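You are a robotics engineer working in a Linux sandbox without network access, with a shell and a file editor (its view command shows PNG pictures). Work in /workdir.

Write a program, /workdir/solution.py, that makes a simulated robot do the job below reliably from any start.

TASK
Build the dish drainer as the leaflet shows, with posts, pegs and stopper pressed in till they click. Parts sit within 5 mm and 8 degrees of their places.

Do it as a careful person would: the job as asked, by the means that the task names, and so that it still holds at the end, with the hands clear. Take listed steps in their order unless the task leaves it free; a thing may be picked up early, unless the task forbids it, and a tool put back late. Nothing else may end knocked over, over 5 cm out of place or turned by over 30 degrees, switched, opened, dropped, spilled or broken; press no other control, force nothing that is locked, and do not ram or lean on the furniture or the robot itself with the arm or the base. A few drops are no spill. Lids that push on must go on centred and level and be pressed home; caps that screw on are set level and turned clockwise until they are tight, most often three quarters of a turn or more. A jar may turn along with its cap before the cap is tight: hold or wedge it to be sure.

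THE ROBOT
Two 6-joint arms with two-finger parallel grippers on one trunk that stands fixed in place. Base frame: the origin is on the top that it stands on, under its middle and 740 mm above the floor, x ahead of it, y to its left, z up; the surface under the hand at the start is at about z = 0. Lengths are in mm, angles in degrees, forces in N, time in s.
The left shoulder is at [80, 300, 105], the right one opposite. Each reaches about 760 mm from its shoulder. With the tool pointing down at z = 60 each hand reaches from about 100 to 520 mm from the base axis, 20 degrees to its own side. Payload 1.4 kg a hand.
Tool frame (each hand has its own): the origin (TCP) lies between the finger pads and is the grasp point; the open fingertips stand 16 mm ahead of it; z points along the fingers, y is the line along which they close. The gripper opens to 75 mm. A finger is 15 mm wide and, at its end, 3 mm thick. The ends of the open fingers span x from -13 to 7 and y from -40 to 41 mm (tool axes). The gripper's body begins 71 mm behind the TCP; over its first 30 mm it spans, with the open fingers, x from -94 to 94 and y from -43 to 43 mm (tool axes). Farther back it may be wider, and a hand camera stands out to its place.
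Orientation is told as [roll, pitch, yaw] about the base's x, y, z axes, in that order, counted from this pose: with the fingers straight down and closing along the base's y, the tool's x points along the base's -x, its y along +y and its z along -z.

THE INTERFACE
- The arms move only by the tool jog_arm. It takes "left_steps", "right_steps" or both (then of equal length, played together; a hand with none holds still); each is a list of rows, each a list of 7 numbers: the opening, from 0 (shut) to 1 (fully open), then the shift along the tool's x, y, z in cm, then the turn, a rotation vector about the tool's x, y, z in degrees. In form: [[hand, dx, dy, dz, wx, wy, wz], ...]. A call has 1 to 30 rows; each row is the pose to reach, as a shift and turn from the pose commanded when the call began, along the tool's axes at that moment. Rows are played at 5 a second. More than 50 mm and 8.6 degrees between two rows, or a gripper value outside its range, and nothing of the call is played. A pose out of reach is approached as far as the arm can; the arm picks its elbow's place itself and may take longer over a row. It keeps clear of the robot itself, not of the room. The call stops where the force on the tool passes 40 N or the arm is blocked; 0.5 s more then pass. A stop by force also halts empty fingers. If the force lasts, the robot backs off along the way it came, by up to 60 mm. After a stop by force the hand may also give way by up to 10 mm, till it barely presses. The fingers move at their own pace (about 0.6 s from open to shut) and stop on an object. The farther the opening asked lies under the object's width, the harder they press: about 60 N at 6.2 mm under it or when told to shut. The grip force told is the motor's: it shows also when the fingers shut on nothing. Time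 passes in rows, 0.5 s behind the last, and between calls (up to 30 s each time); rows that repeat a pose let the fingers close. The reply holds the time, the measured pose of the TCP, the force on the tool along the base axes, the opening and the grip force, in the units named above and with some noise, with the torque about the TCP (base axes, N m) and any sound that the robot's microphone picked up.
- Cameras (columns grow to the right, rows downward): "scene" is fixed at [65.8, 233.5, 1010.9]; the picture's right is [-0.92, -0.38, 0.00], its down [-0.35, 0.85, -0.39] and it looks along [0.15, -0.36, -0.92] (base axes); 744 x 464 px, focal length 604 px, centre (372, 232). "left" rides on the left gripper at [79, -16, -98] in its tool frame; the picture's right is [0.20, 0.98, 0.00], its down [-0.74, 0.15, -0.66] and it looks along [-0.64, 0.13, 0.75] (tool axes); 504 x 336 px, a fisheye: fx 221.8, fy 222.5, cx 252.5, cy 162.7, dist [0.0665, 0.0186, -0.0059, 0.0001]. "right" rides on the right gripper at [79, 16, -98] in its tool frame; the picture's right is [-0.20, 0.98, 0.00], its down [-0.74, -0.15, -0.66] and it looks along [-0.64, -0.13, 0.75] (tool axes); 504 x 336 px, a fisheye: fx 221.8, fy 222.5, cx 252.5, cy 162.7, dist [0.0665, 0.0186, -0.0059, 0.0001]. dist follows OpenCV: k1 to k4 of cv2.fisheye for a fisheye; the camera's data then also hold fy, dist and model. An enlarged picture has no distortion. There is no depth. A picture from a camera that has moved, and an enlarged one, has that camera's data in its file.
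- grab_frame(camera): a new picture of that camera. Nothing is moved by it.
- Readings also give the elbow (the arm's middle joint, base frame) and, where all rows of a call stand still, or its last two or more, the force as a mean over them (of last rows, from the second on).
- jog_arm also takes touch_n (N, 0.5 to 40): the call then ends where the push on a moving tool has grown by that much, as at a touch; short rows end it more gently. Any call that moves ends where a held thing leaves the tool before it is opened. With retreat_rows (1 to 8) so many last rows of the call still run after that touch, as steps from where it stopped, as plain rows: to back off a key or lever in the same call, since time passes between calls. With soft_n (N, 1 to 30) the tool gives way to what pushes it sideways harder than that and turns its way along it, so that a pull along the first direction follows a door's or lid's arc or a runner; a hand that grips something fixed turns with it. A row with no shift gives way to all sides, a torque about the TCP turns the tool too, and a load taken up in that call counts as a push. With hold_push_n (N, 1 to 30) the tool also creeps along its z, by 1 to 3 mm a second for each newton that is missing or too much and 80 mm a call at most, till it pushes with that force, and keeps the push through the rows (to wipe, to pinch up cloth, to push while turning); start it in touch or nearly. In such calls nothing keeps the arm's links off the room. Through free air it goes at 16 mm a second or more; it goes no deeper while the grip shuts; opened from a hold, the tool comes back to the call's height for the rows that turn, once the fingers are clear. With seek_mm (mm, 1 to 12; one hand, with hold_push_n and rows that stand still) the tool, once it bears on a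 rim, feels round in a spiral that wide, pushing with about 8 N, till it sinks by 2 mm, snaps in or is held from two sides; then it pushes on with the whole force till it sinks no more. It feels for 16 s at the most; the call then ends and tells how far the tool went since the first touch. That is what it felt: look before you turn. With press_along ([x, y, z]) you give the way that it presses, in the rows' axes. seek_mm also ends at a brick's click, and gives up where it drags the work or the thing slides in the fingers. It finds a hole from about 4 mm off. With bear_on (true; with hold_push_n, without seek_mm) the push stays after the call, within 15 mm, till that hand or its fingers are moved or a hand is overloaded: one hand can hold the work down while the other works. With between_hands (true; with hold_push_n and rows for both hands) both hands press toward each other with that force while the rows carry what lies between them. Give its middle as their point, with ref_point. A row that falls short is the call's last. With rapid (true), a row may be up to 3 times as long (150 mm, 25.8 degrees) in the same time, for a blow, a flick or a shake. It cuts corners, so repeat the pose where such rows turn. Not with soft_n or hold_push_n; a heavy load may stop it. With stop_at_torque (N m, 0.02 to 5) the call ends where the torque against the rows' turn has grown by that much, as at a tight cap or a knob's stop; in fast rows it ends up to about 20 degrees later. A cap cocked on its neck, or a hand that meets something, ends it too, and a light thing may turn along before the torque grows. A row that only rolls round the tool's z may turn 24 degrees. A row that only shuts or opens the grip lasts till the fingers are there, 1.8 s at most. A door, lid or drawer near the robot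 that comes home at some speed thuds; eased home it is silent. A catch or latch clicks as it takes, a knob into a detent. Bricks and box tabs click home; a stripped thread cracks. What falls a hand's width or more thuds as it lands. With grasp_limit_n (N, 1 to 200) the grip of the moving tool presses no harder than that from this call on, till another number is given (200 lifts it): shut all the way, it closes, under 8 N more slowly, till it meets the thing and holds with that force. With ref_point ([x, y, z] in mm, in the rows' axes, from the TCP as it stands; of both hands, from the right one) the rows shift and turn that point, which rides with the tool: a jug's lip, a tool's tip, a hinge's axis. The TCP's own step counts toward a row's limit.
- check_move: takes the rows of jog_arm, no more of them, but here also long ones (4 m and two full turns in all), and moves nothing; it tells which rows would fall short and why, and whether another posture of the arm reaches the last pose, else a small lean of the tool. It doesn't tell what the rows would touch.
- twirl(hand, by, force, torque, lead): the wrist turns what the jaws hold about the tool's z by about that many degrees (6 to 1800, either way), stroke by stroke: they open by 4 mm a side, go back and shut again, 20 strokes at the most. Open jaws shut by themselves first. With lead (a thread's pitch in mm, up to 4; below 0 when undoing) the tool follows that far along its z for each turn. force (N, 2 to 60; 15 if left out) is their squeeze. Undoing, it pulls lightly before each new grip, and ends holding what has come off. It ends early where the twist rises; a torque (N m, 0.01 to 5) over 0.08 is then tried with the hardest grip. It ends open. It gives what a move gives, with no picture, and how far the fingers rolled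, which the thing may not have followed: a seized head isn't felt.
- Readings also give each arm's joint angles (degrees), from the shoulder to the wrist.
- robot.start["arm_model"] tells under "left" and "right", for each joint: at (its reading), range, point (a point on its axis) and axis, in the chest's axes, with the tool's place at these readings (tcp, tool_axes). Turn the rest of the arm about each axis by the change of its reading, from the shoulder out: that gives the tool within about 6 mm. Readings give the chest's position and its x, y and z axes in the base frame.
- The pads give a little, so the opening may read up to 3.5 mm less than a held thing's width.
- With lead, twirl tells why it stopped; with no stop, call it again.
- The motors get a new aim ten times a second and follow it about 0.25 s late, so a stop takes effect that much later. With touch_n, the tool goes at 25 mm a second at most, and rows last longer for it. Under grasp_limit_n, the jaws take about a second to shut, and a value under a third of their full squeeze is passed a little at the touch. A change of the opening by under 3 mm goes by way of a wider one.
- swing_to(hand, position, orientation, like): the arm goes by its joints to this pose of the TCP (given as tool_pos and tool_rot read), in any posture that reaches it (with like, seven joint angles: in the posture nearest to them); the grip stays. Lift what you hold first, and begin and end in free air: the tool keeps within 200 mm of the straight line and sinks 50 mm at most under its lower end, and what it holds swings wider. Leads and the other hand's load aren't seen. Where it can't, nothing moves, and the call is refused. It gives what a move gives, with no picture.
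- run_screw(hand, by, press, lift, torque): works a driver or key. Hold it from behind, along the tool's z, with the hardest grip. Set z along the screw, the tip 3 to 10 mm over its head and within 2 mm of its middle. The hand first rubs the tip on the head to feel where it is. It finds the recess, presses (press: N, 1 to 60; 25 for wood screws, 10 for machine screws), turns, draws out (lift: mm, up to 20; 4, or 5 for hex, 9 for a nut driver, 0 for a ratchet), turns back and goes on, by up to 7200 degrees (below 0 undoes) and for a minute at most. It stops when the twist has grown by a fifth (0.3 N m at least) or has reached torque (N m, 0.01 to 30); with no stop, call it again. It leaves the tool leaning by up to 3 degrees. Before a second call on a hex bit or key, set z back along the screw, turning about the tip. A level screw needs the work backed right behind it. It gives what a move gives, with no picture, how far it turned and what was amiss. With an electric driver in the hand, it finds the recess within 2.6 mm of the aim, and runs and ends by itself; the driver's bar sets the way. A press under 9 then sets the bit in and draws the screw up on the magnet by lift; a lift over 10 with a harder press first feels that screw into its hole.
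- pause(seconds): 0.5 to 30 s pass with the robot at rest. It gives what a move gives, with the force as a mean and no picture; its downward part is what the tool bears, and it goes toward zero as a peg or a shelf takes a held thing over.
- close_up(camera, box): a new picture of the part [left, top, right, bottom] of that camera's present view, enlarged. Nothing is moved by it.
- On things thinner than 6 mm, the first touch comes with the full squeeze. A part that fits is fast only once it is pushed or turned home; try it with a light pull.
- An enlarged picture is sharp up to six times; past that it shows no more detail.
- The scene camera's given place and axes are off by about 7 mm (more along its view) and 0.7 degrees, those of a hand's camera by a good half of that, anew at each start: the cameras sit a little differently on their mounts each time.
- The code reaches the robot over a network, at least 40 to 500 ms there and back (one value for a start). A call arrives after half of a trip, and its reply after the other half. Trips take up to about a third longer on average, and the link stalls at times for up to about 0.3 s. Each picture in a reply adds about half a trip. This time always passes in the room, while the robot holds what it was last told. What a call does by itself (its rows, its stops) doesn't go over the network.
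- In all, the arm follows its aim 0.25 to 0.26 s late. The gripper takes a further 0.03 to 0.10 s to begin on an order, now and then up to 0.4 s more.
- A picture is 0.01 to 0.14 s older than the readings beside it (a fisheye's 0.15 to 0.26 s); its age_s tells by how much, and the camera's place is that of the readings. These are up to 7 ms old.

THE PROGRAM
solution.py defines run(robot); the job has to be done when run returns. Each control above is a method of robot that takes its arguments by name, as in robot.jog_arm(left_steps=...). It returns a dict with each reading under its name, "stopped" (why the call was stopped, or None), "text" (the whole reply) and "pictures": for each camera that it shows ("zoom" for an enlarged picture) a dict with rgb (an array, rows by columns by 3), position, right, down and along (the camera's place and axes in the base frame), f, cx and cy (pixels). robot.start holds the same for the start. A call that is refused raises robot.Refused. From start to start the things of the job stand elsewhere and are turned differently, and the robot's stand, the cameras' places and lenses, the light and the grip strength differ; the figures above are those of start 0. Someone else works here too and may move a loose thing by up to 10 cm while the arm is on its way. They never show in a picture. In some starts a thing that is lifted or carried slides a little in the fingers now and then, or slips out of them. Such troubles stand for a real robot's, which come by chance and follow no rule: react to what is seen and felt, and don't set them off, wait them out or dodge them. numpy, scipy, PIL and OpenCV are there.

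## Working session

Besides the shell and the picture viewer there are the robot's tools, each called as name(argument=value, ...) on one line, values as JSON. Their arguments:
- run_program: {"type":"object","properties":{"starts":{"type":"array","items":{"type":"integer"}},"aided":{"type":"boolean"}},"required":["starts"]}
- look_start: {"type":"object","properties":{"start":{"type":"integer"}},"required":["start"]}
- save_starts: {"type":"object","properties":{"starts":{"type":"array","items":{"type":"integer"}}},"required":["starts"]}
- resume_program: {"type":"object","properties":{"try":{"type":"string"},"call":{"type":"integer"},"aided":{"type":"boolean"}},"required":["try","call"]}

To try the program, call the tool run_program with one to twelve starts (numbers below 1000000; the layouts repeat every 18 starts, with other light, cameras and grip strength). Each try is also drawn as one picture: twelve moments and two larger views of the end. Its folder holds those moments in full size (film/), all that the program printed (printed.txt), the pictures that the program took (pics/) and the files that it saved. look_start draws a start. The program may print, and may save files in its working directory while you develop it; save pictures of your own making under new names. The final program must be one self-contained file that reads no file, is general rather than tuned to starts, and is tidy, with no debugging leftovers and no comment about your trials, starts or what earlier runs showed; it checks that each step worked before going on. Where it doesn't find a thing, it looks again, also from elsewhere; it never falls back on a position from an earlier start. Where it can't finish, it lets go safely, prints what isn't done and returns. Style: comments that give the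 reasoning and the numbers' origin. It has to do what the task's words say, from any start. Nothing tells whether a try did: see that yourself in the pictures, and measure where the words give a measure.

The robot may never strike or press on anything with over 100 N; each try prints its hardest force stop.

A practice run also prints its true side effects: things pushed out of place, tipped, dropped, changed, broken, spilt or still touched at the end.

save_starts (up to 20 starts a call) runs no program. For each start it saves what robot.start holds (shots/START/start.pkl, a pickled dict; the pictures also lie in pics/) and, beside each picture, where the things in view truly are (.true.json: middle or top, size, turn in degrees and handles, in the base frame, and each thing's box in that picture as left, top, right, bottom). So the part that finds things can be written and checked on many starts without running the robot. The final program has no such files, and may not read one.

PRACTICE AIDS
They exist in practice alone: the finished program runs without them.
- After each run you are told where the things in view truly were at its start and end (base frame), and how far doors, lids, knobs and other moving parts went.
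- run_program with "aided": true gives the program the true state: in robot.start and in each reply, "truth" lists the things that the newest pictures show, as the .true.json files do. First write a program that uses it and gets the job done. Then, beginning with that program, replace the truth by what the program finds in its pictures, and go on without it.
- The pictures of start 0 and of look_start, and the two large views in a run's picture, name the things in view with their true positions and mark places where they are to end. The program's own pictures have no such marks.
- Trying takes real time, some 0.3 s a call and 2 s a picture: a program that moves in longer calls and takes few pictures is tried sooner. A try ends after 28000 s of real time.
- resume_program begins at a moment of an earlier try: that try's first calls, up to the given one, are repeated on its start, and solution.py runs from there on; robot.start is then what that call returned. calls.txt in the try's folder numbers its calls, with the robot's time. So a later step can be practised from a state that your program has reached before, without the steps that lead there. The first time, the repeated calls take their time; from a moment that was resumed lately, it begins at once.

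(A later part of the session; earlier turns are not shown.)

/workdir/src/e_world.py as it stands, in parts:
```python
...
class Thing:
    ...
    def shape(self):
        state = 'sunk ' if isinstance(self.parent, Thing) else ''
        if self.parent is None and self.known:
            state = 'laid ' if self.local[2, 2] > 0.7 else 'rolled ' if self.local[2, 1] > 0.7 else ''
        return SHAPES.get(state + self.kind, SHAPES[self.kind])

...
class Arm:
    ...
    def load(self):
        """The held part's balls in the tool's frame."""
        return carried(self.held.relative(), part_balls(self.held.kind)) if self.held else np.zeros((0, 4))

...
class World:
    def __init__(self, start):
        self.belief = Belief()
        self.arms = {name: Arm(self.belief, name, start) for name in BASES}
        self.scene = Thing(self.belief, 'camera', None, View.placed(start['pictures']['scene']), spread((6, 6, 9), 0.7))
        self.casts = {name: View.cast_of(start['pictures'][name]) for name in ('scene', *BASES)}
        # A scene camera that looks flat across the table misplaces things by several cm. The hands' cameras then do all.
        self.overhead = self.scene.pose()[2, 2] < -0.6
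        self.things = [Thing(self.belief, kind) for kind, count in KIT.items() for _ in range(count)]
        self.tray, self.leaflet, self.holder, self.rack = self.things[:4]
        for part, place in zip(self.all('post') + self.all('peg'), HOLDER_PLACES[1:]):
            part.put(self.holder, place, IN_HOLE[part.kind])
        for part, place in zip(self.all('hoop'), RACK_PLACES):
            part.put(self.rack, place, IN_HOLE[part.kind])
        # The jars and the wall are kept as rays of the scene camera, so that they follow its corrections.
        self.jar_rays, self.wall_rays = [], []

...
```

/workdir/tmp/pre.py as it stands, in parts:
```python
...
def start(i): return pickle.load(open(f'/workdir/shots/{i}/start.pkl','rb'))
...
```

View /workdir/tmp/a.png

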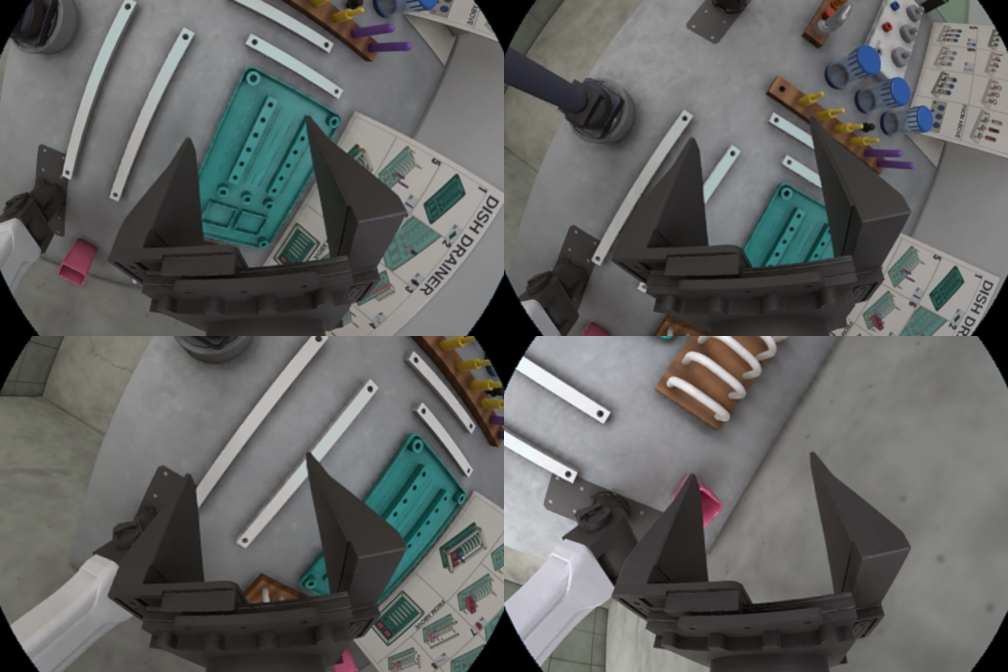

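save_starts(starts=[300,301,302,303,304,305,306,307,308,309,310,311,312,313,314,315,316,317,318,319])

```text
shots/300: start.pkl, pics/000_scene.true.json, pics/000_right.true.json, pics/000_left.true.json
shots/301: start.pkl, pics/000_scene.true.json, pics/000_right.true.json, pics/000_left.true.json
shots/302: start.pkl, pics/000_scene.true.json, pics/000_right.true.json, pics/000_left.true.json
shots/303: start.pkl, pics/000_scene.true.json, pics/000_right.true.json, pics/000_left.true.json
shots/304: start.pkl, pics/000_scene.true.json, pics/000_right.true.json, pics/000_left.true.json
shots/305: start.pkl, pics/000_scene.true.json, pics/000_right.true.json, pics/000_left.true.json
shots/306: start.pkl, pics/000_scene.true.json, pics/000_right.true.json, pics/000_left.true.json
shots/307: start.pkl, pics/000_scene.true.json, pics/000_right.true.json, pics/000_left.true.json
shots/308: start.pkl, pics/000_scene.true.json, pics/000_right.true.json, pics/000_left.true.json
shots/309: start.pkl, pics/000_scene.true.json, pics/000_right.true.json, pics/000_left.true.json
shots/310: start.pkl, pics/000_scene.true.json, pics/000_right.true.json, pics/000_left.true.json
shots/311: start.pkl, pics/000_scene.true.json, pics/000_right.true.json, pics/000_left.true.json
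shots/312: start.pkl, pics/000_scene.true.json, pics/000_right.true.json, pics/000_left.true.json
shots/313: start.pkl, pics/000_scene.true.json, pics/000_right.true.json, pics/000_left.true.json
shots/314: start.pkl, pics/000_scene.true.json, pics/000_right.true.json, pics/000_left.true.json
shots/315: start.pkl, pics/000_scene.true.json, pics/000_right.true.json, pics/000_left.true.json
shots/316: start.pkl, pics/000_scene.true.json, pics/000_right.true.json, pics/000_left.true.json
shots/317: start.pkl, pics/000_scene.true.json, pics/000_right.true.json, pics/000_left.true.json
shots/318: start.pkl, pics/000_scene.true.json, pics/000_right.true.json, pics/000_left.true.json
shots/319: start.pkl, pics/000_scene.true.json, pics/000_right.true.json, pics/000_left.true.json
```

save_starts(starts=[320,321,322,323,324,325,326,327,328,329,330,331,332,333,334,335,336,337,338,339])

```text
shots/320: start.pkl, pics/000_scene.true.json, pics/000_right.true.json, pics/000_left.true.json
shots/321: start.pkl, pics/000_scene.true.json, pics/000_right.true.json, pics/000_left.true.json
shots/322: start.pkl, pics/000_scene.true.json, pics/000_right.true.json, pics/000_left.true.json
shots/323: start.pkl, pics/000_scene.true.json, pics/000_right.true.json, pics/000_left.true.json
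shots/324: start.pkl, pics/000_scene.true.json, pics/000_right.true.json, pics/000_left.true.json
shots/325: start.pkl, pics/000_scene.true.json, pics/000_right.true.json, pics/000_left.true.json
shots/326: start.pkl, pics/000_scene.true.json, pics/000_right.true.json, pics/000_left.true.json
shots/327: start.pkl, pics/000_scene.true.json, pics/000_right.true.json, pics/000_left.true.json
shots/328: start.pkl, pics/000_scene.true.json, pics/000_right.true.json, pics/000_left.true.json
shots/329: start.pkl, pics/000_scene.true.json, pics/000_right.true.json, pics/000_left.true.json
shots/330: start.pkl, pics/000_scene.true.json, pics/000_right.true.json, pics/000_left.true.json
shots/331: start.pkl, pics/000_scene.true.json, pics/000_right.true.json, pics/000_left.true.json
shots/332: start.pkl, pics/000_scene.true.json, pics/000_right.true.json, pics/000_left.true.json
shots/333: start.pkl, pics/000_scene.true.json, pics/000_right.true.json, pics/000_left.true.json
shots/334: start.pkl, pics/000_scene.true.json, pics/000_right.true.json, pics/000_left.true.json
shots/335: start.pkl, pics/000_scene.true.json, pics/000_right.true.json, pics/000_left.true.json
shots/336: start.pkl, pics/000_scene.true.json, pics/000_right.true.json, pics/000_left.true.json
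shots/337: start.pkl, pics/000_scene.true.json, pics/000_right.true.json, pics/000_left.true.json
shots/338: start.pkl, pics/000_scene.true.json, pics/000_right.true.json, pics/000_left.true.json
shots/339: start.pkl, pics/000_scene.true.json, pics/000_right.true.json, pics/000_left.true.json
```

```bash
cd /workdir && python3 - <<'E'
import pickle,numpy as np,cv2
for i in range(300,340):
    st=pickle.load(open(f'shots/{i}/start.pkl','rb')); o=[]
    for n in ('scene','left','right'):
        im=np.asarray(st['pictures'][n]['rgb']).astype(float); px=im[::3,::3].reshape(-1,3); px=px[px.min(1)>25]
        c=np.median(px/px.mean(1,keepdims=True),0); g=im.mean(2)
        o.append('%s %d cast%.2f m%d sat%.2f lap%.1f'%(n[0],im.shape[1],np.ptp(c),np.median(px),(im.max(2)>252).mean(),np.abs(cv2.Laplacian(g,cv2.CV_64F)).mean()))
    p=st['pictures']['scene']; print(i,np.round(p['position']).astype(int),round(p['along'][2],2),' | '.join(o))
E
```

```text
300 [  72   73 1054] -0.96 s 744 cast0.00 m145 sat0.00 lap16.4 | l 504 cast0.05 m153 sat0.09 lap7.7 | r 504 cast0.03 m140 sat0.00 lap7.0
301 [ -17 -116 1084] -0.93 s 744 cast0.04 m126 sat0.00 lap10.6 | l 504 cast0.04 m118 sat0.00 lap8.9 | r 504 cast0.17 m103 sat0.00 lap6.2
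302 [-229 1237 1140] -0.6 s 744 cast0.04 m130 sat0.00 lap16.1 | l 504 cast0.07 m110 sat0.00 lap14.7 | r 504 cast0.04 m109 sat0.00 lap5.8
303 [  35   32 1140] -0.93 s 744 cast0.02 m130 sat0.01 lap14.8 | l 504 cast0.11 m142 sat0.00 lap7.1 | r 504 cast0.05 m122 sat0.01 lap5.0
304 [-152  -29 1455] -0.93 s 744 cast0.07 m138 sat0.01 lap13.9 | l 504 cast0.04 m138 sat0.00 lap7.4 | r 504 cast0.06 m101 sat0.00 lap4.5
305 [-210  598  692] -0.52 s 744 cast0.05 m112 sat0.00 lap10.4 | l 504 cast0.05 m112 sat0.00 lap5.9 | r 504 cast0.07 m102 sat0.00 lap12.3
306 [ 100  114 1050] -0.96 s 744 cast0.02 m131 sat0.00 lap17.2 | l 504 cast0.02 m109 sat0.00 lap5.7 | r 504 cast0.04 m110 sat0.00 lap10.2
307 [  99  170 1019] -0.91 s 744 cast0.03 m172 sat0.05 lap20.0 | l 504 cast0.08 m154 sat0.01 lap11.2 | r 504 cast0.06 m132 sat0.20 lap7.8
308 [  26  -16 1129] -0.94 s 744 cast0.08 m113 sat0.00 lap8.7 | l 504 cast0.06 m132 sat0.00 lap6.5 | r 504 cast0.03 m126 sat0.02 lap7.0
309 [-183 -309 1446] -0.95 s 744 cast0.09 m141 sat0.01 lap10.8 | l 504 cast0.05 m138 sat0.00 lap8.0 | r 504 cast0.09 m129 sat0.01 lap9.6
310 [-142 -438 1095] -0.95 s 744 cast0.06 m164 sat0.01 lap17.3 | l 504 cast0.03 m162 sat0.07 lap8.0 | r 504 cast0.11 m148 sat0.05 lap8.5
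311 [-110 -182 1440] -0.98 s 744 cast0.02 m126 sat0.00 lap9.9 | l 504 cast0.02 m121 sat0.00 lap5.6 | r 504 cast0.02 m132 sat0.02 lap7.1
312 [ -84   12 1102] -0.88 s 744 cast0.08 m118 sat0.00 lap8.6 | l 504 cast0.06 m146 sat0.02 lap6.4 | r 504 cast0.03 m119 sat0.01 lap8.1
313 [-310  429  683] -0.55 s 744 cast0.03 m116 sat0.01 lap14.4 | l 504 cast0.06 m129 sat0.00 lap8.4 | r 504 cast0.09 m116 sat0.01 lap7.1
314 [  51  210 1058] -0.95 s 744 cast0.01 m118 sat0.03 lap11.6 | l 504 cast0.04 m128 sat0.00 lap6.4 | r 504 cast0.05 m99 sat0.00 lap6.2
315 [  -5 -351 1069] -0.97 s 744 cast0.00 m136 sat0.02 lap15.0 | l 504 cast0.08 m146 sat0.01 lap11.7 | r 504 cast0.03 m97 sat0.00 lap4.7
316 [  80   83 1008] -0.95 s 744 cast0.04 m142 sat0.03 lap9.6 | l 504 cast0.07 m129 sat0.01 lap4.7 | r 504 cast0.04 m108 sat0.00 lap6.4
317 [  87 -519 1073] -0.96 s 744 cast0.06 m151 sat0.00 lap13.5 | l 504 cast0.03 m155 sat0.02 lap11.8 | r 504 cast0.04 m143 sat0.03 lap6.1
318 [  85  226 1018] -0.93 s 744 cast0.05 m121 sat0.00 lap8.3 | l 504 cast0.08 m144 sat0.02 lap5.3 | r 504 cast0.07 m111 sat0.00 lap5.3
319 [-183  -35 1389] -0.91 s 744 cast0.05 m140 sat0.00 lap15.5 | l 504 cast0.03 m150 sat0.00 lap7.1 | r 504 cast0.05 m107 sat0.00 lap5.4
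320 [-702  977 1143] -0.58 s 744 cast0.06 m123 sat0.00 lap12.5 | l 504 cast0.21 m116 sat0.00 lap10.0 | r 504 cast0.05 m103 sat0.00 lap9.2
321 [  61 -214 1167] -0.99 s 744 cast0.04 m119 sat0.00 lap14.4 | l 504 cast0.04 m138 sat0.00 lap4.8 | r 504 cast0.04 m141 sat0.03 lap5.6
322 [  20 -112 1146] -0.94 s 744 cast0.04 m125 sat0.01 lap9.4 | l 504 cast0.08 m136 sat0.01 lap6.5 | r 504 cast0.03 m113 sat0.00 lap4.7
323 [   5 -234 1156] -0.98 s 744 cast0.04 m125 sat0.00 lap10.1 | l 504 cast0.03 m135 sat0.00 lap7.3 | r 504 cast0.04 m129 sat0.01 lap9.9
324 [ 126  -59 1072] -0.98 s 744 cast0.09 m146 sat0.01 lap11.0 | l 504 cast0.07 m121 sat0.00 lap7.8 | r 504 cast0.14 m97 sat0.00 lap7.3
325 [  68   30 1038] -0.94 s 744 cast0.10 m145 sat0.01 lap9.3 | l 504 cast0.11 m148 sat0.03 lap9.4 | r 504 cast0.12 m119 sat0.00 lap5.3
326 [-117  110 1440] -0.92 s 744 cast0.02 m129 sat0.00 lap13.6 | l 504 cast0.07 m150 sat0.01 lap15.1 | r 504 cast0.02 m133 sat0.00 lap15.4
327 [-189  606  520] -0.4 s 744 cast0.04 m165 sat0.10 lap16.0 | l 504 cast0.04 m128 sat0.00 lap6.1 | r 504 cast0.06 m130 sat0.01 lap5.7
328 [-153 -429 1093] -0.95 s 744 cast0.04 m118 sat0.00 lap8.4 | l 504 cast0.05 m135 sat0.00 lap4.4 | r 504 cast0.05 m109 sat0.00 lap5.5
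329 [ -30 -342 1080] -0.97 s 744 cast0.12 m133 sat0.00 lap14.9 | l 504 cast0.12 m128 sat0.00 lap6.1 | r 504 cast0.14 m103 sat0.00 lap5.8
330 [  23 -196 1154] -0.97 s 744 cast0.13 m145 sat0.02 lap13.8 | l 504 cast0.07 m141 sat0.00 lap9.5 | r 504 cast0.08 m131 sat0.02 lap6.9
331 [-283  307  820] -0.66 s 744 cast0.09 m139 sat0.01 lap16.5 | l 504 cast0.07 m179 sat0.12 lap8.8 | r 504 cast0.12 m143 sat0.07 lap10.7
332 [ 105  212 1066] -0.96 s 744 cast0.02 m128 sat0.00 lap10.4 | l 504 cast0.06 m140 sat0.00 lap5.7 | r 504 cast0.04 m104 sat0.00 lap5.1
333 [   5 -315 1080] -0.98 s 744 cast0.08 m155 sat0.03 lap9.4 | l 504 cast0.10 m197 sat0.20 lap6.7 | r 504 cast0.08 m130 sat0.00 lap7.3
334 [112 205 987] -0.93 s 744 cast0.06 m114 sat0.02 lap12.6 | l 504 cast0.04 m101 sat0.00 lap5.5 | r 504 cast0.01 m96 sat0.00 lap6.8
335 [-101 -376 1442] -0.97 s 744 cast0.02 m164 sat0.01 lap16.9 | l 504 cast0.05 m163 sat0.04 lap8.9 | r 504 cast0.03 m144 sat0.02 lap8.8
336 [   2  176 1014] -0.93 s 744 cast0.05 m130 sat0.02 lap15.4 | l 504 cast0.07 m116 sat0.00 lap7.3 | r 504 cast0.19 m90 sat0.00 lap7.0
337 [ -38 -166 1079] -0.93 s 744 cast0.07 m124 sat0.00 lap16.9 | l 504 cast0.05 m154 sat0.03 lap5.3 | r 504 cast0.07 m117 sat0.03 lap7.5
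338 [-227 -302 1383] -0.93 s 744 cast0.04 m149 sat0.01 lap16.3 | l 504 cast0.04 m117 sat0.00 lap9.3 | r 504 cast0.05 m101 sat0.00 lap4.3
339 [  11 -145 1158] -0.98 s 744 cast0.09 m153 sat0.03 lap17.7 | l 504 cast0.05 m186 sat0.13 lap9.5 | r 504 cast0.07 m134 sat0.03 lap7.4
```

run_program(starts=[181,183,154])

```text
start 181: the program ran to its end; ended at 1077 s after 476 calls; force stops 0; side effects: none; picture: runs/052_start181/film.png
truly, at the start (base frame, mm): drip tray middle [419.0, -106.0, 11.0], turned -90.0 degrees; plate hoop middle [270.0, -339.0, 47.0], turned -2.0 degrees; plate hoop middle [306.0, -340.0, 47.0], turned -2.0 degrees; plate hoop middle [342.0, -341.0, 47.0], turned -2.0 degrees; plate hoop middle [378.0, -343.0, 47.0], turned -2.0 degrees; plate hoop middle [414.0, -344.0, 47.0], turned -2.0 degrees; plate hoop middle [450.0, -346.0, 47.0], turned -2.0 degrees; cutlery cup middle [575.0, -408.0, 40.0], turned 144.0 degrees; long rail middle [205.0, -93.0, 7.0], turned -95.0 degrees; short rail middle [396.0, 87.0, 7.0], turned 0.0 degrees; long rail middle [109.0, -84.0, 7.0], turned 85.0 degrees; short rail middle [338.0, 142.0, 7.0], turned 2.0 degrees; corner post middle [278.0, 190.0, 50.0], turned 90.0 degrees; corner post middle [322.0, 190.0, 50.0], turned 90.0 degrees; corner post middle [366.0, 190.0, 50.0], turned 90.0 degrees; corner post middle [410.0, 190.0, 50.0], turned 90.0 degrees
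truly, at the end (base frame, mm): drip tray middle [421.0, -108.0, 11.0], turned -89.0 degrees; plate hoop middle [421.0, -125.0, 47.0], turned 91.0 degrees; plate hoop middle [421.0, -98.0, 47.0], turned 91.0 degrees; plate hoop middle [420.0, -71.0, 47.0], turned 91.0 degrees; plate hoop middle [420.0, -44.0, 47.0], turned 91.0 degrees; plate hoop middle [420.0, -17.0, 47.0], turned 91.0 degrees; plate hoop middle [420.0, 10.0, 47.0], turned 91.0 degrees; cutlery cup middle [456.0, -212.0, 45.0], turned -89.0 degrees; cutlery cup middle [388.0, -212.0, 45.0], turned -89.0 degrees; long rail middle [338.0, -109.0, 68.0], turned -89.0 degrees; short rail middle [420.0, 36.0, 82.0], turned 1.0 degrees; long rail middle [505.0, -106.0, 68.0], turned 91.0 degrees; short rail middle [423.0, -250.0, 82.0], turned 1.0 degrees; corner post middle [506.0, -249.0, 50.0], turned 22.0 degrees; corner post middle [340.0, -252.0, 50.0], turned 23.0 degrees; corner post middle [502.0, 37.0, 50.0], turned 74.0 degrees
long rail: out of reach
The dish drainer is built.

start 183: the program ran to its end; ended at 1072 s after 405 calls; force stops 0; side effects: none; picture: runs/052_start183/film.png
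truly, at the start (base frame, mm): drip tray middle [354.0, -351.0, 11.0], turned -86.0 degrees; plate hoop middle [295.0, -599.0, 47.0], turned 3.0 degrees; plate hoop middle [331.0, -597.0, 47.0], turned 3.0 degrees; plate hoop middle [366.0, -595.0, 47.0], turned 3.0 degrees; plate hoop middle [402.0, -594.0, 47.0], turned 3.0 degrees; plate hoop middle [438.0, -592.0, 47.0], turned 3.0 degrees; cutlery cup middle [96.0, -581.0, 40.0], turned 134.0 degrees; cutlery cup middle [315.0, -706.0, 40.0], turned 88.0 degrees; long rail middle [181.0, -360.0, 7.0], turned -89.0 degrees; short rail middle [-14.0, -210.0, 7.0], turned -90.0 degrees; long rail middle [217.0, -360.0, 7.0], turned -90.0 degrees; short rail middle [349.0, -130.0, 7.0], turned -1.0 degrees; corner post middle [231.0, -61.0, 50.0], turned 94.0 degrees; corner post middle [275.0, -58.0, 50.0], turned 94.0 degrees; corner post middle [319.0, -55.0, 50.0], turned 94.0 degrees; corner post middle [363.0, -51.0, 50.0], turned 94.0 degrees
truly, at the end (base frame, mm): drip tray middle [355.0, -352.0, 11.0], turned -86.0 degrees; plate hoop middle [356.0, -369.0, 47.0], turned 94.0 degrees; plate hoop middle [354.0, -342.0, 47.0], turned 95.0 degrees; plate hoop middle [352.0, -315.0, 47.0], turned 94.0 degrees; plate hoop middle [349.0, -288.0, 47.0], turned 94.0 degrees; plate hoop middle [348.0, -261.0, 47.0], turned 94.0 degrees; plate hoop middle [346.0, -234.0, 47.0], turned 94.0 degrees; cutlery cup middle [396.0, -452.0, 45.0], turned 95.0 degrees; cutlery cup middle [329.0, -458.0, 45.0], turned 94.0 degrees; long rail middle [437.0, -345.0, 68.0], turned 94.0 degrees; short rail middle [344.0, -209.0, 82.0], turned -176.0 degrees; long rail middle [272.0, -357.0, 68.0], turned -86.0 degrees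; short rail middle [366.0, -495.0, 82.0], turned 4.0 degrees; corner post middle [283.0, -500.0, 50.0], turned 49.0 degrees; corner post middle [427.0, -203.0, 50.0], turned 87.0 degrees; corner post middle [261.0, -215.0, 50.0], turned 109.0 degrees
The dish drainer is built.

start 154: the program ran to its end; ended at 908 s after 402 calls; force stops 0; side effects: none; picture: runs/052_start154/film.png
truly, at the start (base frame, mm): drip tray middle [399.0, -71.0, 11.0], turned -89.0 degrees; plate hoop middle [380.0, -347.0, 47.0], turned 0.0 degrees; plate hoop middle [416.0, -347.0, 47.0], turned 0.0 degrees; plate hoop middle [452.0, -347.0, 47.0], turned 0.0 degrees; plate hoop middle [488.0, -347.0, 47.0], turned 0.0 degrees; plate hoop middle [524.0, -346.0, 47.0], turned 0.0 degrees; plate hoop middle [560.0, -346.0, 47.0], turned 0.0 degrees; cutlery cup middle [152.0, -77.0, 40.0], turned 1.0 degrees; cutlery cup middle [291.0, -383.0, 40.0], turned 25.0 degrees; long rail middle [223.0, -55.0, 7.0], turned -90.0 degrees; short rail middle [354.0, 285.0, 7.0], turned 3.0 degrees; long rail middle [267.0, -60.0, 7.0], turned -90.0 degrees; short rail middle [406.0, 141.0, 7.0], turned -174.0 degrees; corner post middle [363.0, 202.0, 50.0], turned 92.0 degrees; corner post middle [407.0, 203.0, 50.0], turned 92.0 degrees; corner post middle [451.0, 204.0, 50.0], turned 92.0 degrees
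truly, at the end (base frame, mm): drip tray middle [401.0, -72.0, 11.0], turned -89.0 degrees; plate hoop middle [402.0, -89.0, 47.0], turned 91.0 degrees; plate hoop middle [400.0, -62.0, 47.0], turned 91.0 degrees; plate hoop middle [399.0, -35.0, 47.0], turned 91.0 degrees; plate hoop middle [399.0, -8.0, 47.0], turned 91.0 degrees; plate hoop middle [399.0, 19.0, 47.0], turned 91.0 degrees; plate hoop middle [399.0, 49.0, 47.0], turned 91.0 degrees; cutlery cup middle [436.0, -175.0, 45.0], turned -88.0 degrees; cutlery cup middle [368.0, -176.0, 45.0], turned 91.0 degrees; long rail middle [483.0, -70.0, 68.0], turned -89.0 degrees; short rail middle [397.0, 72.0, 82.0], turned 1.0 degrees; long rail middle [317.0, -73.0, 68.0], turned -89.0 degrees; short rail middle [404.0, -215.0, 82.0], turned -179.0 degrees; corner post middle [321.0, -217.0, 50.0], turned 45.0 degrees; corner post middle [480.0, 73.0, 50.0], turned 76.0 degrees; corner post middle [314.0, 69.0, 50.0], turned 47.0 degrees
The dish drainer is built.
```

```bash
cd /workdir && sed -i 's/self.overhead = self.scene.pose()\[2, 2\] < -0.6$/self.overhead = self.scene.pose()[2, 2] < -0.75/' src/e_world.py && ./final.sh && grep -n "overhead" solution.py && cp solution.py keep/final_053.py; uptime; nproc; for d in runs/047_start* runs/052_start*; do echo $d $(stat -c %y $d/solution.py | cut -c12-19) $(ls -tr $d/pics | head -1 | xargs -I{} stat -c %y $d/pics/{} | cut -c12-19) $(stat -c %y $d/calls.txt | cut -c12-19) $(stat -c %y $d/film.png | cut -c12-19) $(ls $d/pics/*.png | wc -l); done
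```

```text
long lines 13 max 134
1382:                    and (np.abs(np.diff(np.log(light[1:-1] + 0.05))) < 0.15).all())
  2886  19478 145918 solution.py
1126:        self.overhead = self.scene.pose()[2, 2] < -0.75
1137:        return self.scene.pose() if self.overhead else pose((0, 0, 1000))
2354:        if not self.world.overhead:
2417:        if world.overhead:
2567:        if self.job.world.overhead:
2607:            rail, overhead = self.kind in RAILS, self.job.world.overhead
2608:            if rail and overhead:
2610:            if attempt or (rail and not overhead) or self.doubt() > max(0.6 * CATCH[self.kind], 0.95):
2792:                if self.world.overhead:
 16:29:39 up  4:33,  0 users,  load average: 0.06, 0.21, 0.24
2
runs/047_start173 15:05:20 00:00:00 00:00:00 00:00:00 141
runs/047_start174 15:04:46 00:00:00 00:00:00 00:00:00 134
runs/047_start175 15:06:16 00:00:00 00:00:00 00:00:00 128
runs/047_start176 15:04:43 00:00:00 00:00:00 00:00:00 152
runs/047_start177 15:06:18 00:00:00 00:00:00 00:00:00 127
runs/047_start178 15:05:22 00:00:00 00:00:00 00:00:00 163
runs/047_start179 15:05:19 00:00:00 00:00:00 00:00:00 151
runs/047_start180 15:06:07 00:00:00 00:00:00 00:00:00 151
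runs/047_start181 15:04:46 00:00:00 00:00:00 00:00:00 11
runs/047_start182 15:05:14 00:00:00 00:00:00 00:00:00 133
runs/047_start183 15:06:16 00:00:00 00:00:00 00:00:00 71
runs/047_start184 15:04:47 00:00:00 00:00:00 00:00:00 134
runs/052_start154 15:59:41 00:00:00 00:00:00 00:00:00 119
runs/052_start181 15:59:43 00:00:00 00:00:00 00:00:00 142
runs/052_start183 15:59:39 00:00:00 00:00:00 00:00:00 113
```

run_program(starts=[185,186,187])

```text
start 185: the program ran to its end; ended at 902 s after 422 calls; force stops 0; side effects: none; picture: runs/053_start185/film.png
truly, at the start (base frame, mm): drip tray middle [363.0, -258.0, 11.0], turned -87.0 degrees; plate hoop middle [223.0, -551.0, 47.0], turned 4.0 degrees; plate hoop middle [259.0, -548.0, 47.0], turned 4.0 degrees; plate hoop middle [295.0, -545.0, 47.0], turned 4.0 degrees; plate hoop middle [331.0, -542.0, 47.0], turned 4.0 degrees; plate hoop middle [367.0, -540.0, 47.0], turned 4.0 degrees; plate hoop middle [403.0, -537.0, 47.0], turned 4.0 degrees; cutlery cup middle [109.0, -419.0, 40.0], turned 40.0 degrees; cutlery cup middle [109.0, -523.0, 40.0], turned -21.0 degrees; long rail middle [151.0, -157.0, 7.0], turned 85.0 degrees; short rail middle [336.0, -54.0, 7.0], turned 2.0 degrees; long rail middle [210.0, -245.0, 7.0], turned -86.0 degrees; short rail middle [346.0, -16.0, 7.0], turned 0.0 degrees; corner post middle [298.0, 33.0, 50.0], turned 89.0 degrees; corner post middle [342.0, 33.0, 50.0], turned 89.0 degrees; corner post middle [386.0, 32.0, 50.0], turned 89.0 degrees
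truly, at the end (base frame, mm): drip tray middle [366.0, -259.0, 11.0], turned -87.0 degrees; plate hoop middle [367.0, -275.0, 47.0], turned 94.0 degrees; plate hoop middle [366.0, -249.0, 47.0], turned 93.0 degrees; plate hoop middle [364.0, -222.0, 47.0], turned 94.0 degrees; plate hoop middle [363.0, -195.0, 47.0], turned 93.0 degrees; plate hoop middle [361.0, -168.0, 47.0], turned 93.0 degrees; plate hoop middle [360.0, -141.0, 47.0], turned 94.0 degrees; cutlery cup middle [338.0, -364.0, 45.0], turned -87.0 degrees; cutlery cup middle [407.0, -359.0, 45.0], turned -87.0 degrees; long rail middle [284.0, -263.0, 68.0], turned 93.0 degrees; short rail middle [375.0, -401.0, 82.0], turned 4.0 degrees; long rail middle [449.0, -254.0, 68.0], turned 93.0 degrees; short rail middle [357.0, -116.0, 82.0], turned 3.0 degrees; corner post middle [458.0, -397.0, 50.0], turned 64.0 degrees; corner post middle [292.0, -406.0, 50.0], turned 48.0 degrees; corner post middle [441.0, -111.0, 50.0], turned 94.0 degrees
stopper: out of reach
short rail: the short rail slipped out of the fingers
The dish drainer is built.

start 186: the program ran to its end; ended at 842 s after 414 calls; force stops 0; side effects: none; picture: runs/053_start186/film.png
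truly, at the start (base frame, mm): drip tray middle [401.0, -317.0, 11.0], turned -88.0 degrees; plate hoop middle [313.0, -579.0, 47.0], turned -14.0 degrees; plate hoop middle [348.0, -587.0, 47.0], turned -14.0 degrees; plate hoop middle [383.0, -596.0, 47.0], turned -14.0 degrees; plate hoop middle [418.0, -604.0, 47.0], turned -14.0 degrees; plate hoop middle [453.0, -613.0, 47.0], turned -14.0 degrees; plate hoop middle [488.0, -621.0, 47.0], turned -14.0 degrees; cutlery cup middle [161.0, -370.0, 40.0], turned -81.0 degrees; cutlery cup middle [196.0, -590.0, 40.0], turned 85.0 degrees; long rail middle [219.0, -327.0, 7.0], turned -90.0 degrees; short rail middle [384.0, -119.0, 7.0], turned 5.0 degrees; long rail middle [257.0, -328.0, 7.0], turned -92.0 degrees; short rail middle [325.0, -64.0, 7.0], turned -1.0 degrees; corner post middle [210.0, -4.0, 50.0], turned 98.0 degrees; corner post middle [253.0, 3.0, 50.0], turned 98.0 degrees; corner post middle [297.0, 9.0, 50.0], turned 98.0 degrees
truly, at the end (base frame, mm): drip tray middle [401.0, -317.0, 11.0], turned -88.0 degrees; plate hoop middle [398.0, -199.0, 47.0], turned 92.0 degrees; plate hoop middle [398.0, -225.0, 47.0], turned 92.0 degrees; plate hoop middle [400.0, -253.0, 47.0], turned 92.0 degrees; plate hoop middle [400.0, -280.0, 47.0], turned 92.0 degrees; plate hoop middle [401.0, -307.0, 47.0], turned 92.0 degrees; plate hoop middle [401.0, -334.0, 47.0], turned 91.0 degrees; cutlery cup middle [370.0, -422.0, 45.0], turned -88.0 degrees; cutlery cup middle [438.0, -420.0, 45.0], turned 93.0 degrees; long rail middle [483.0, -314.0, 68.0], turned -88.0 degrees; short rail middle [396.0, -174.0, 82.0], turned 1.0 degrees; long rail middle [318.0, -318.0, 68.0], turned 92.0 degrees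; short rail middle [405.0, -459.0, 82.0], turned 2.0 degrees; corner post middle [488.0, -457.0, 50.0], turned 55.0 degrees; corner post middle [322.0, -462.0, 50.0], turned 47.0 degrees; corner post middle [480.0, -171.0, 50.0], turned 85.0 degrees
The dish drainer is built.

start 187: the program ran to its end; ended at 810 s after 406 calls; force stops 0; side effects: none; picture: runs/053_start187/film.png
truly, at the start (base frame, mm): drip tray middle [389.0, -220.0, 11.0], turned -86.0 degrees; plate hoop middle [316.0, -458.0, 47.0], turned 0.0 degrees; plate hoop middle [352.0, -458.0, 47.0], turned 0.0 degrees; plate hoop middle [388.0, -458.0, 47.0], turned 0.0 degrees; plate hoop middle [424.0, -458.0, 47.0], turned 0.0 degrees; plate hoop middle [460.0, -458.0, 47.0], turned 0.0 degrees; plate hoop middle [496.0, -458.0, 47.0], turned 0.0 degrees; cutlery cup middle [415.0, -565.0, 40.0], turned 111.0 degrees; cutlery cup middle [191.0, -487.0, 40.0], turned 15.0 degrees; long rail middle [240.0, -158.0, 7.0], turned 88.0 degrees; short rail middle [410.0, -19.0, 7.0], turned -2.0 degrees; long rail middle [171.0, -214.0, 7.0], turned 95.0 degrees; short rail middle [386.0, 31.0, 7.0], turned -1.0 degrees; corner post middle [206.0, 80.0, 50.0], turned 91.0 degrees; corner post middle [250.0, 80.0, 50.0], turned 91.0 degrees; corner post middle [294.0, 81.0, 50.0], turned 91.0 degrees
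truly, at the end (base frame, mm): drip tray middle [389.0, -221.0, 11.0], turned -86.0 degrees; plate hoop middle [390.0, -237.0, 47.0], turned 94.0 degrees; plate hoop middle [388.0, -211.0, 47.0], turned 94.0 degrees; plate hoop middle [387.0, -183.0, 47.0], turned 94.0 degrees; plate hoop middle [385.0, -157.0, 47.0], turned 94.0 degrees; plate hoop middle [383.0, -130.0, 47.0], turned 94.0 degrees; plate hoop middle [380.0, -103.0, 47.0], turned 94.0 degrees; cutlery cup middle [361.0, -327.0, 45.0], turned -86.0 degrees; cutlery cup middle [429.0, -322.0, 45.0], turned 94.0 degrees; long rail middle [471.0, -215.0, 68.0], turned -86.0 degrees; short rail middle [400.0, -363.0, 82.0], turned 4.0 degrees; long rail middle [305.0, -227.0, 68.0], turned 94.0 degrees; short rail middle [378.0, -78.0, 82.0], turned 4.0 degrees; corner post middle [482.0, -357.0, 50.0], turned 66.0 degrees; corner post middle [316.0, -369.0, 50.0], turned 57.0 degrees; corner post middle [461.0, -72.0, 50.0], turned 96.0 degrees
The dish drainer is built.
```

```bash
cd /workdir && cmp solution.py runs/053_start185/solution.py && cmp solution.py keep/final_053.py && echo "solution.py is the file last run"; grep -c "dbg\|pickle\|open(" solution.py; head -20 solution.py
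```

```text
solution.py is the file last run
0
"""Builds the dish drainer in the leaflet's order: stopper, hoops, posts, pegs, cups, long rails, short rails.

Things are found by their colour and measured by fitting their edges to the pictures. For each part
the program picks the arm and grasp with the most room, aims the part at its seat by eye, lowers it,
and presses plugs till they click. Every step is checked by ear, eye or grip; after a failed one it
looks at the table again and goes on from what it sees. Lengths are in mm, poses are 4 x 4 matrices.
"""

import copy
import math
from functools import cache, cached_property

import numpy as np
import cv2
from scipy.linalg import block_diag
from scipy.spatial.distance import cdist
from scipy.spatial.transform import Rotation

# ---------------------------------------------------------------- rigid motions
```

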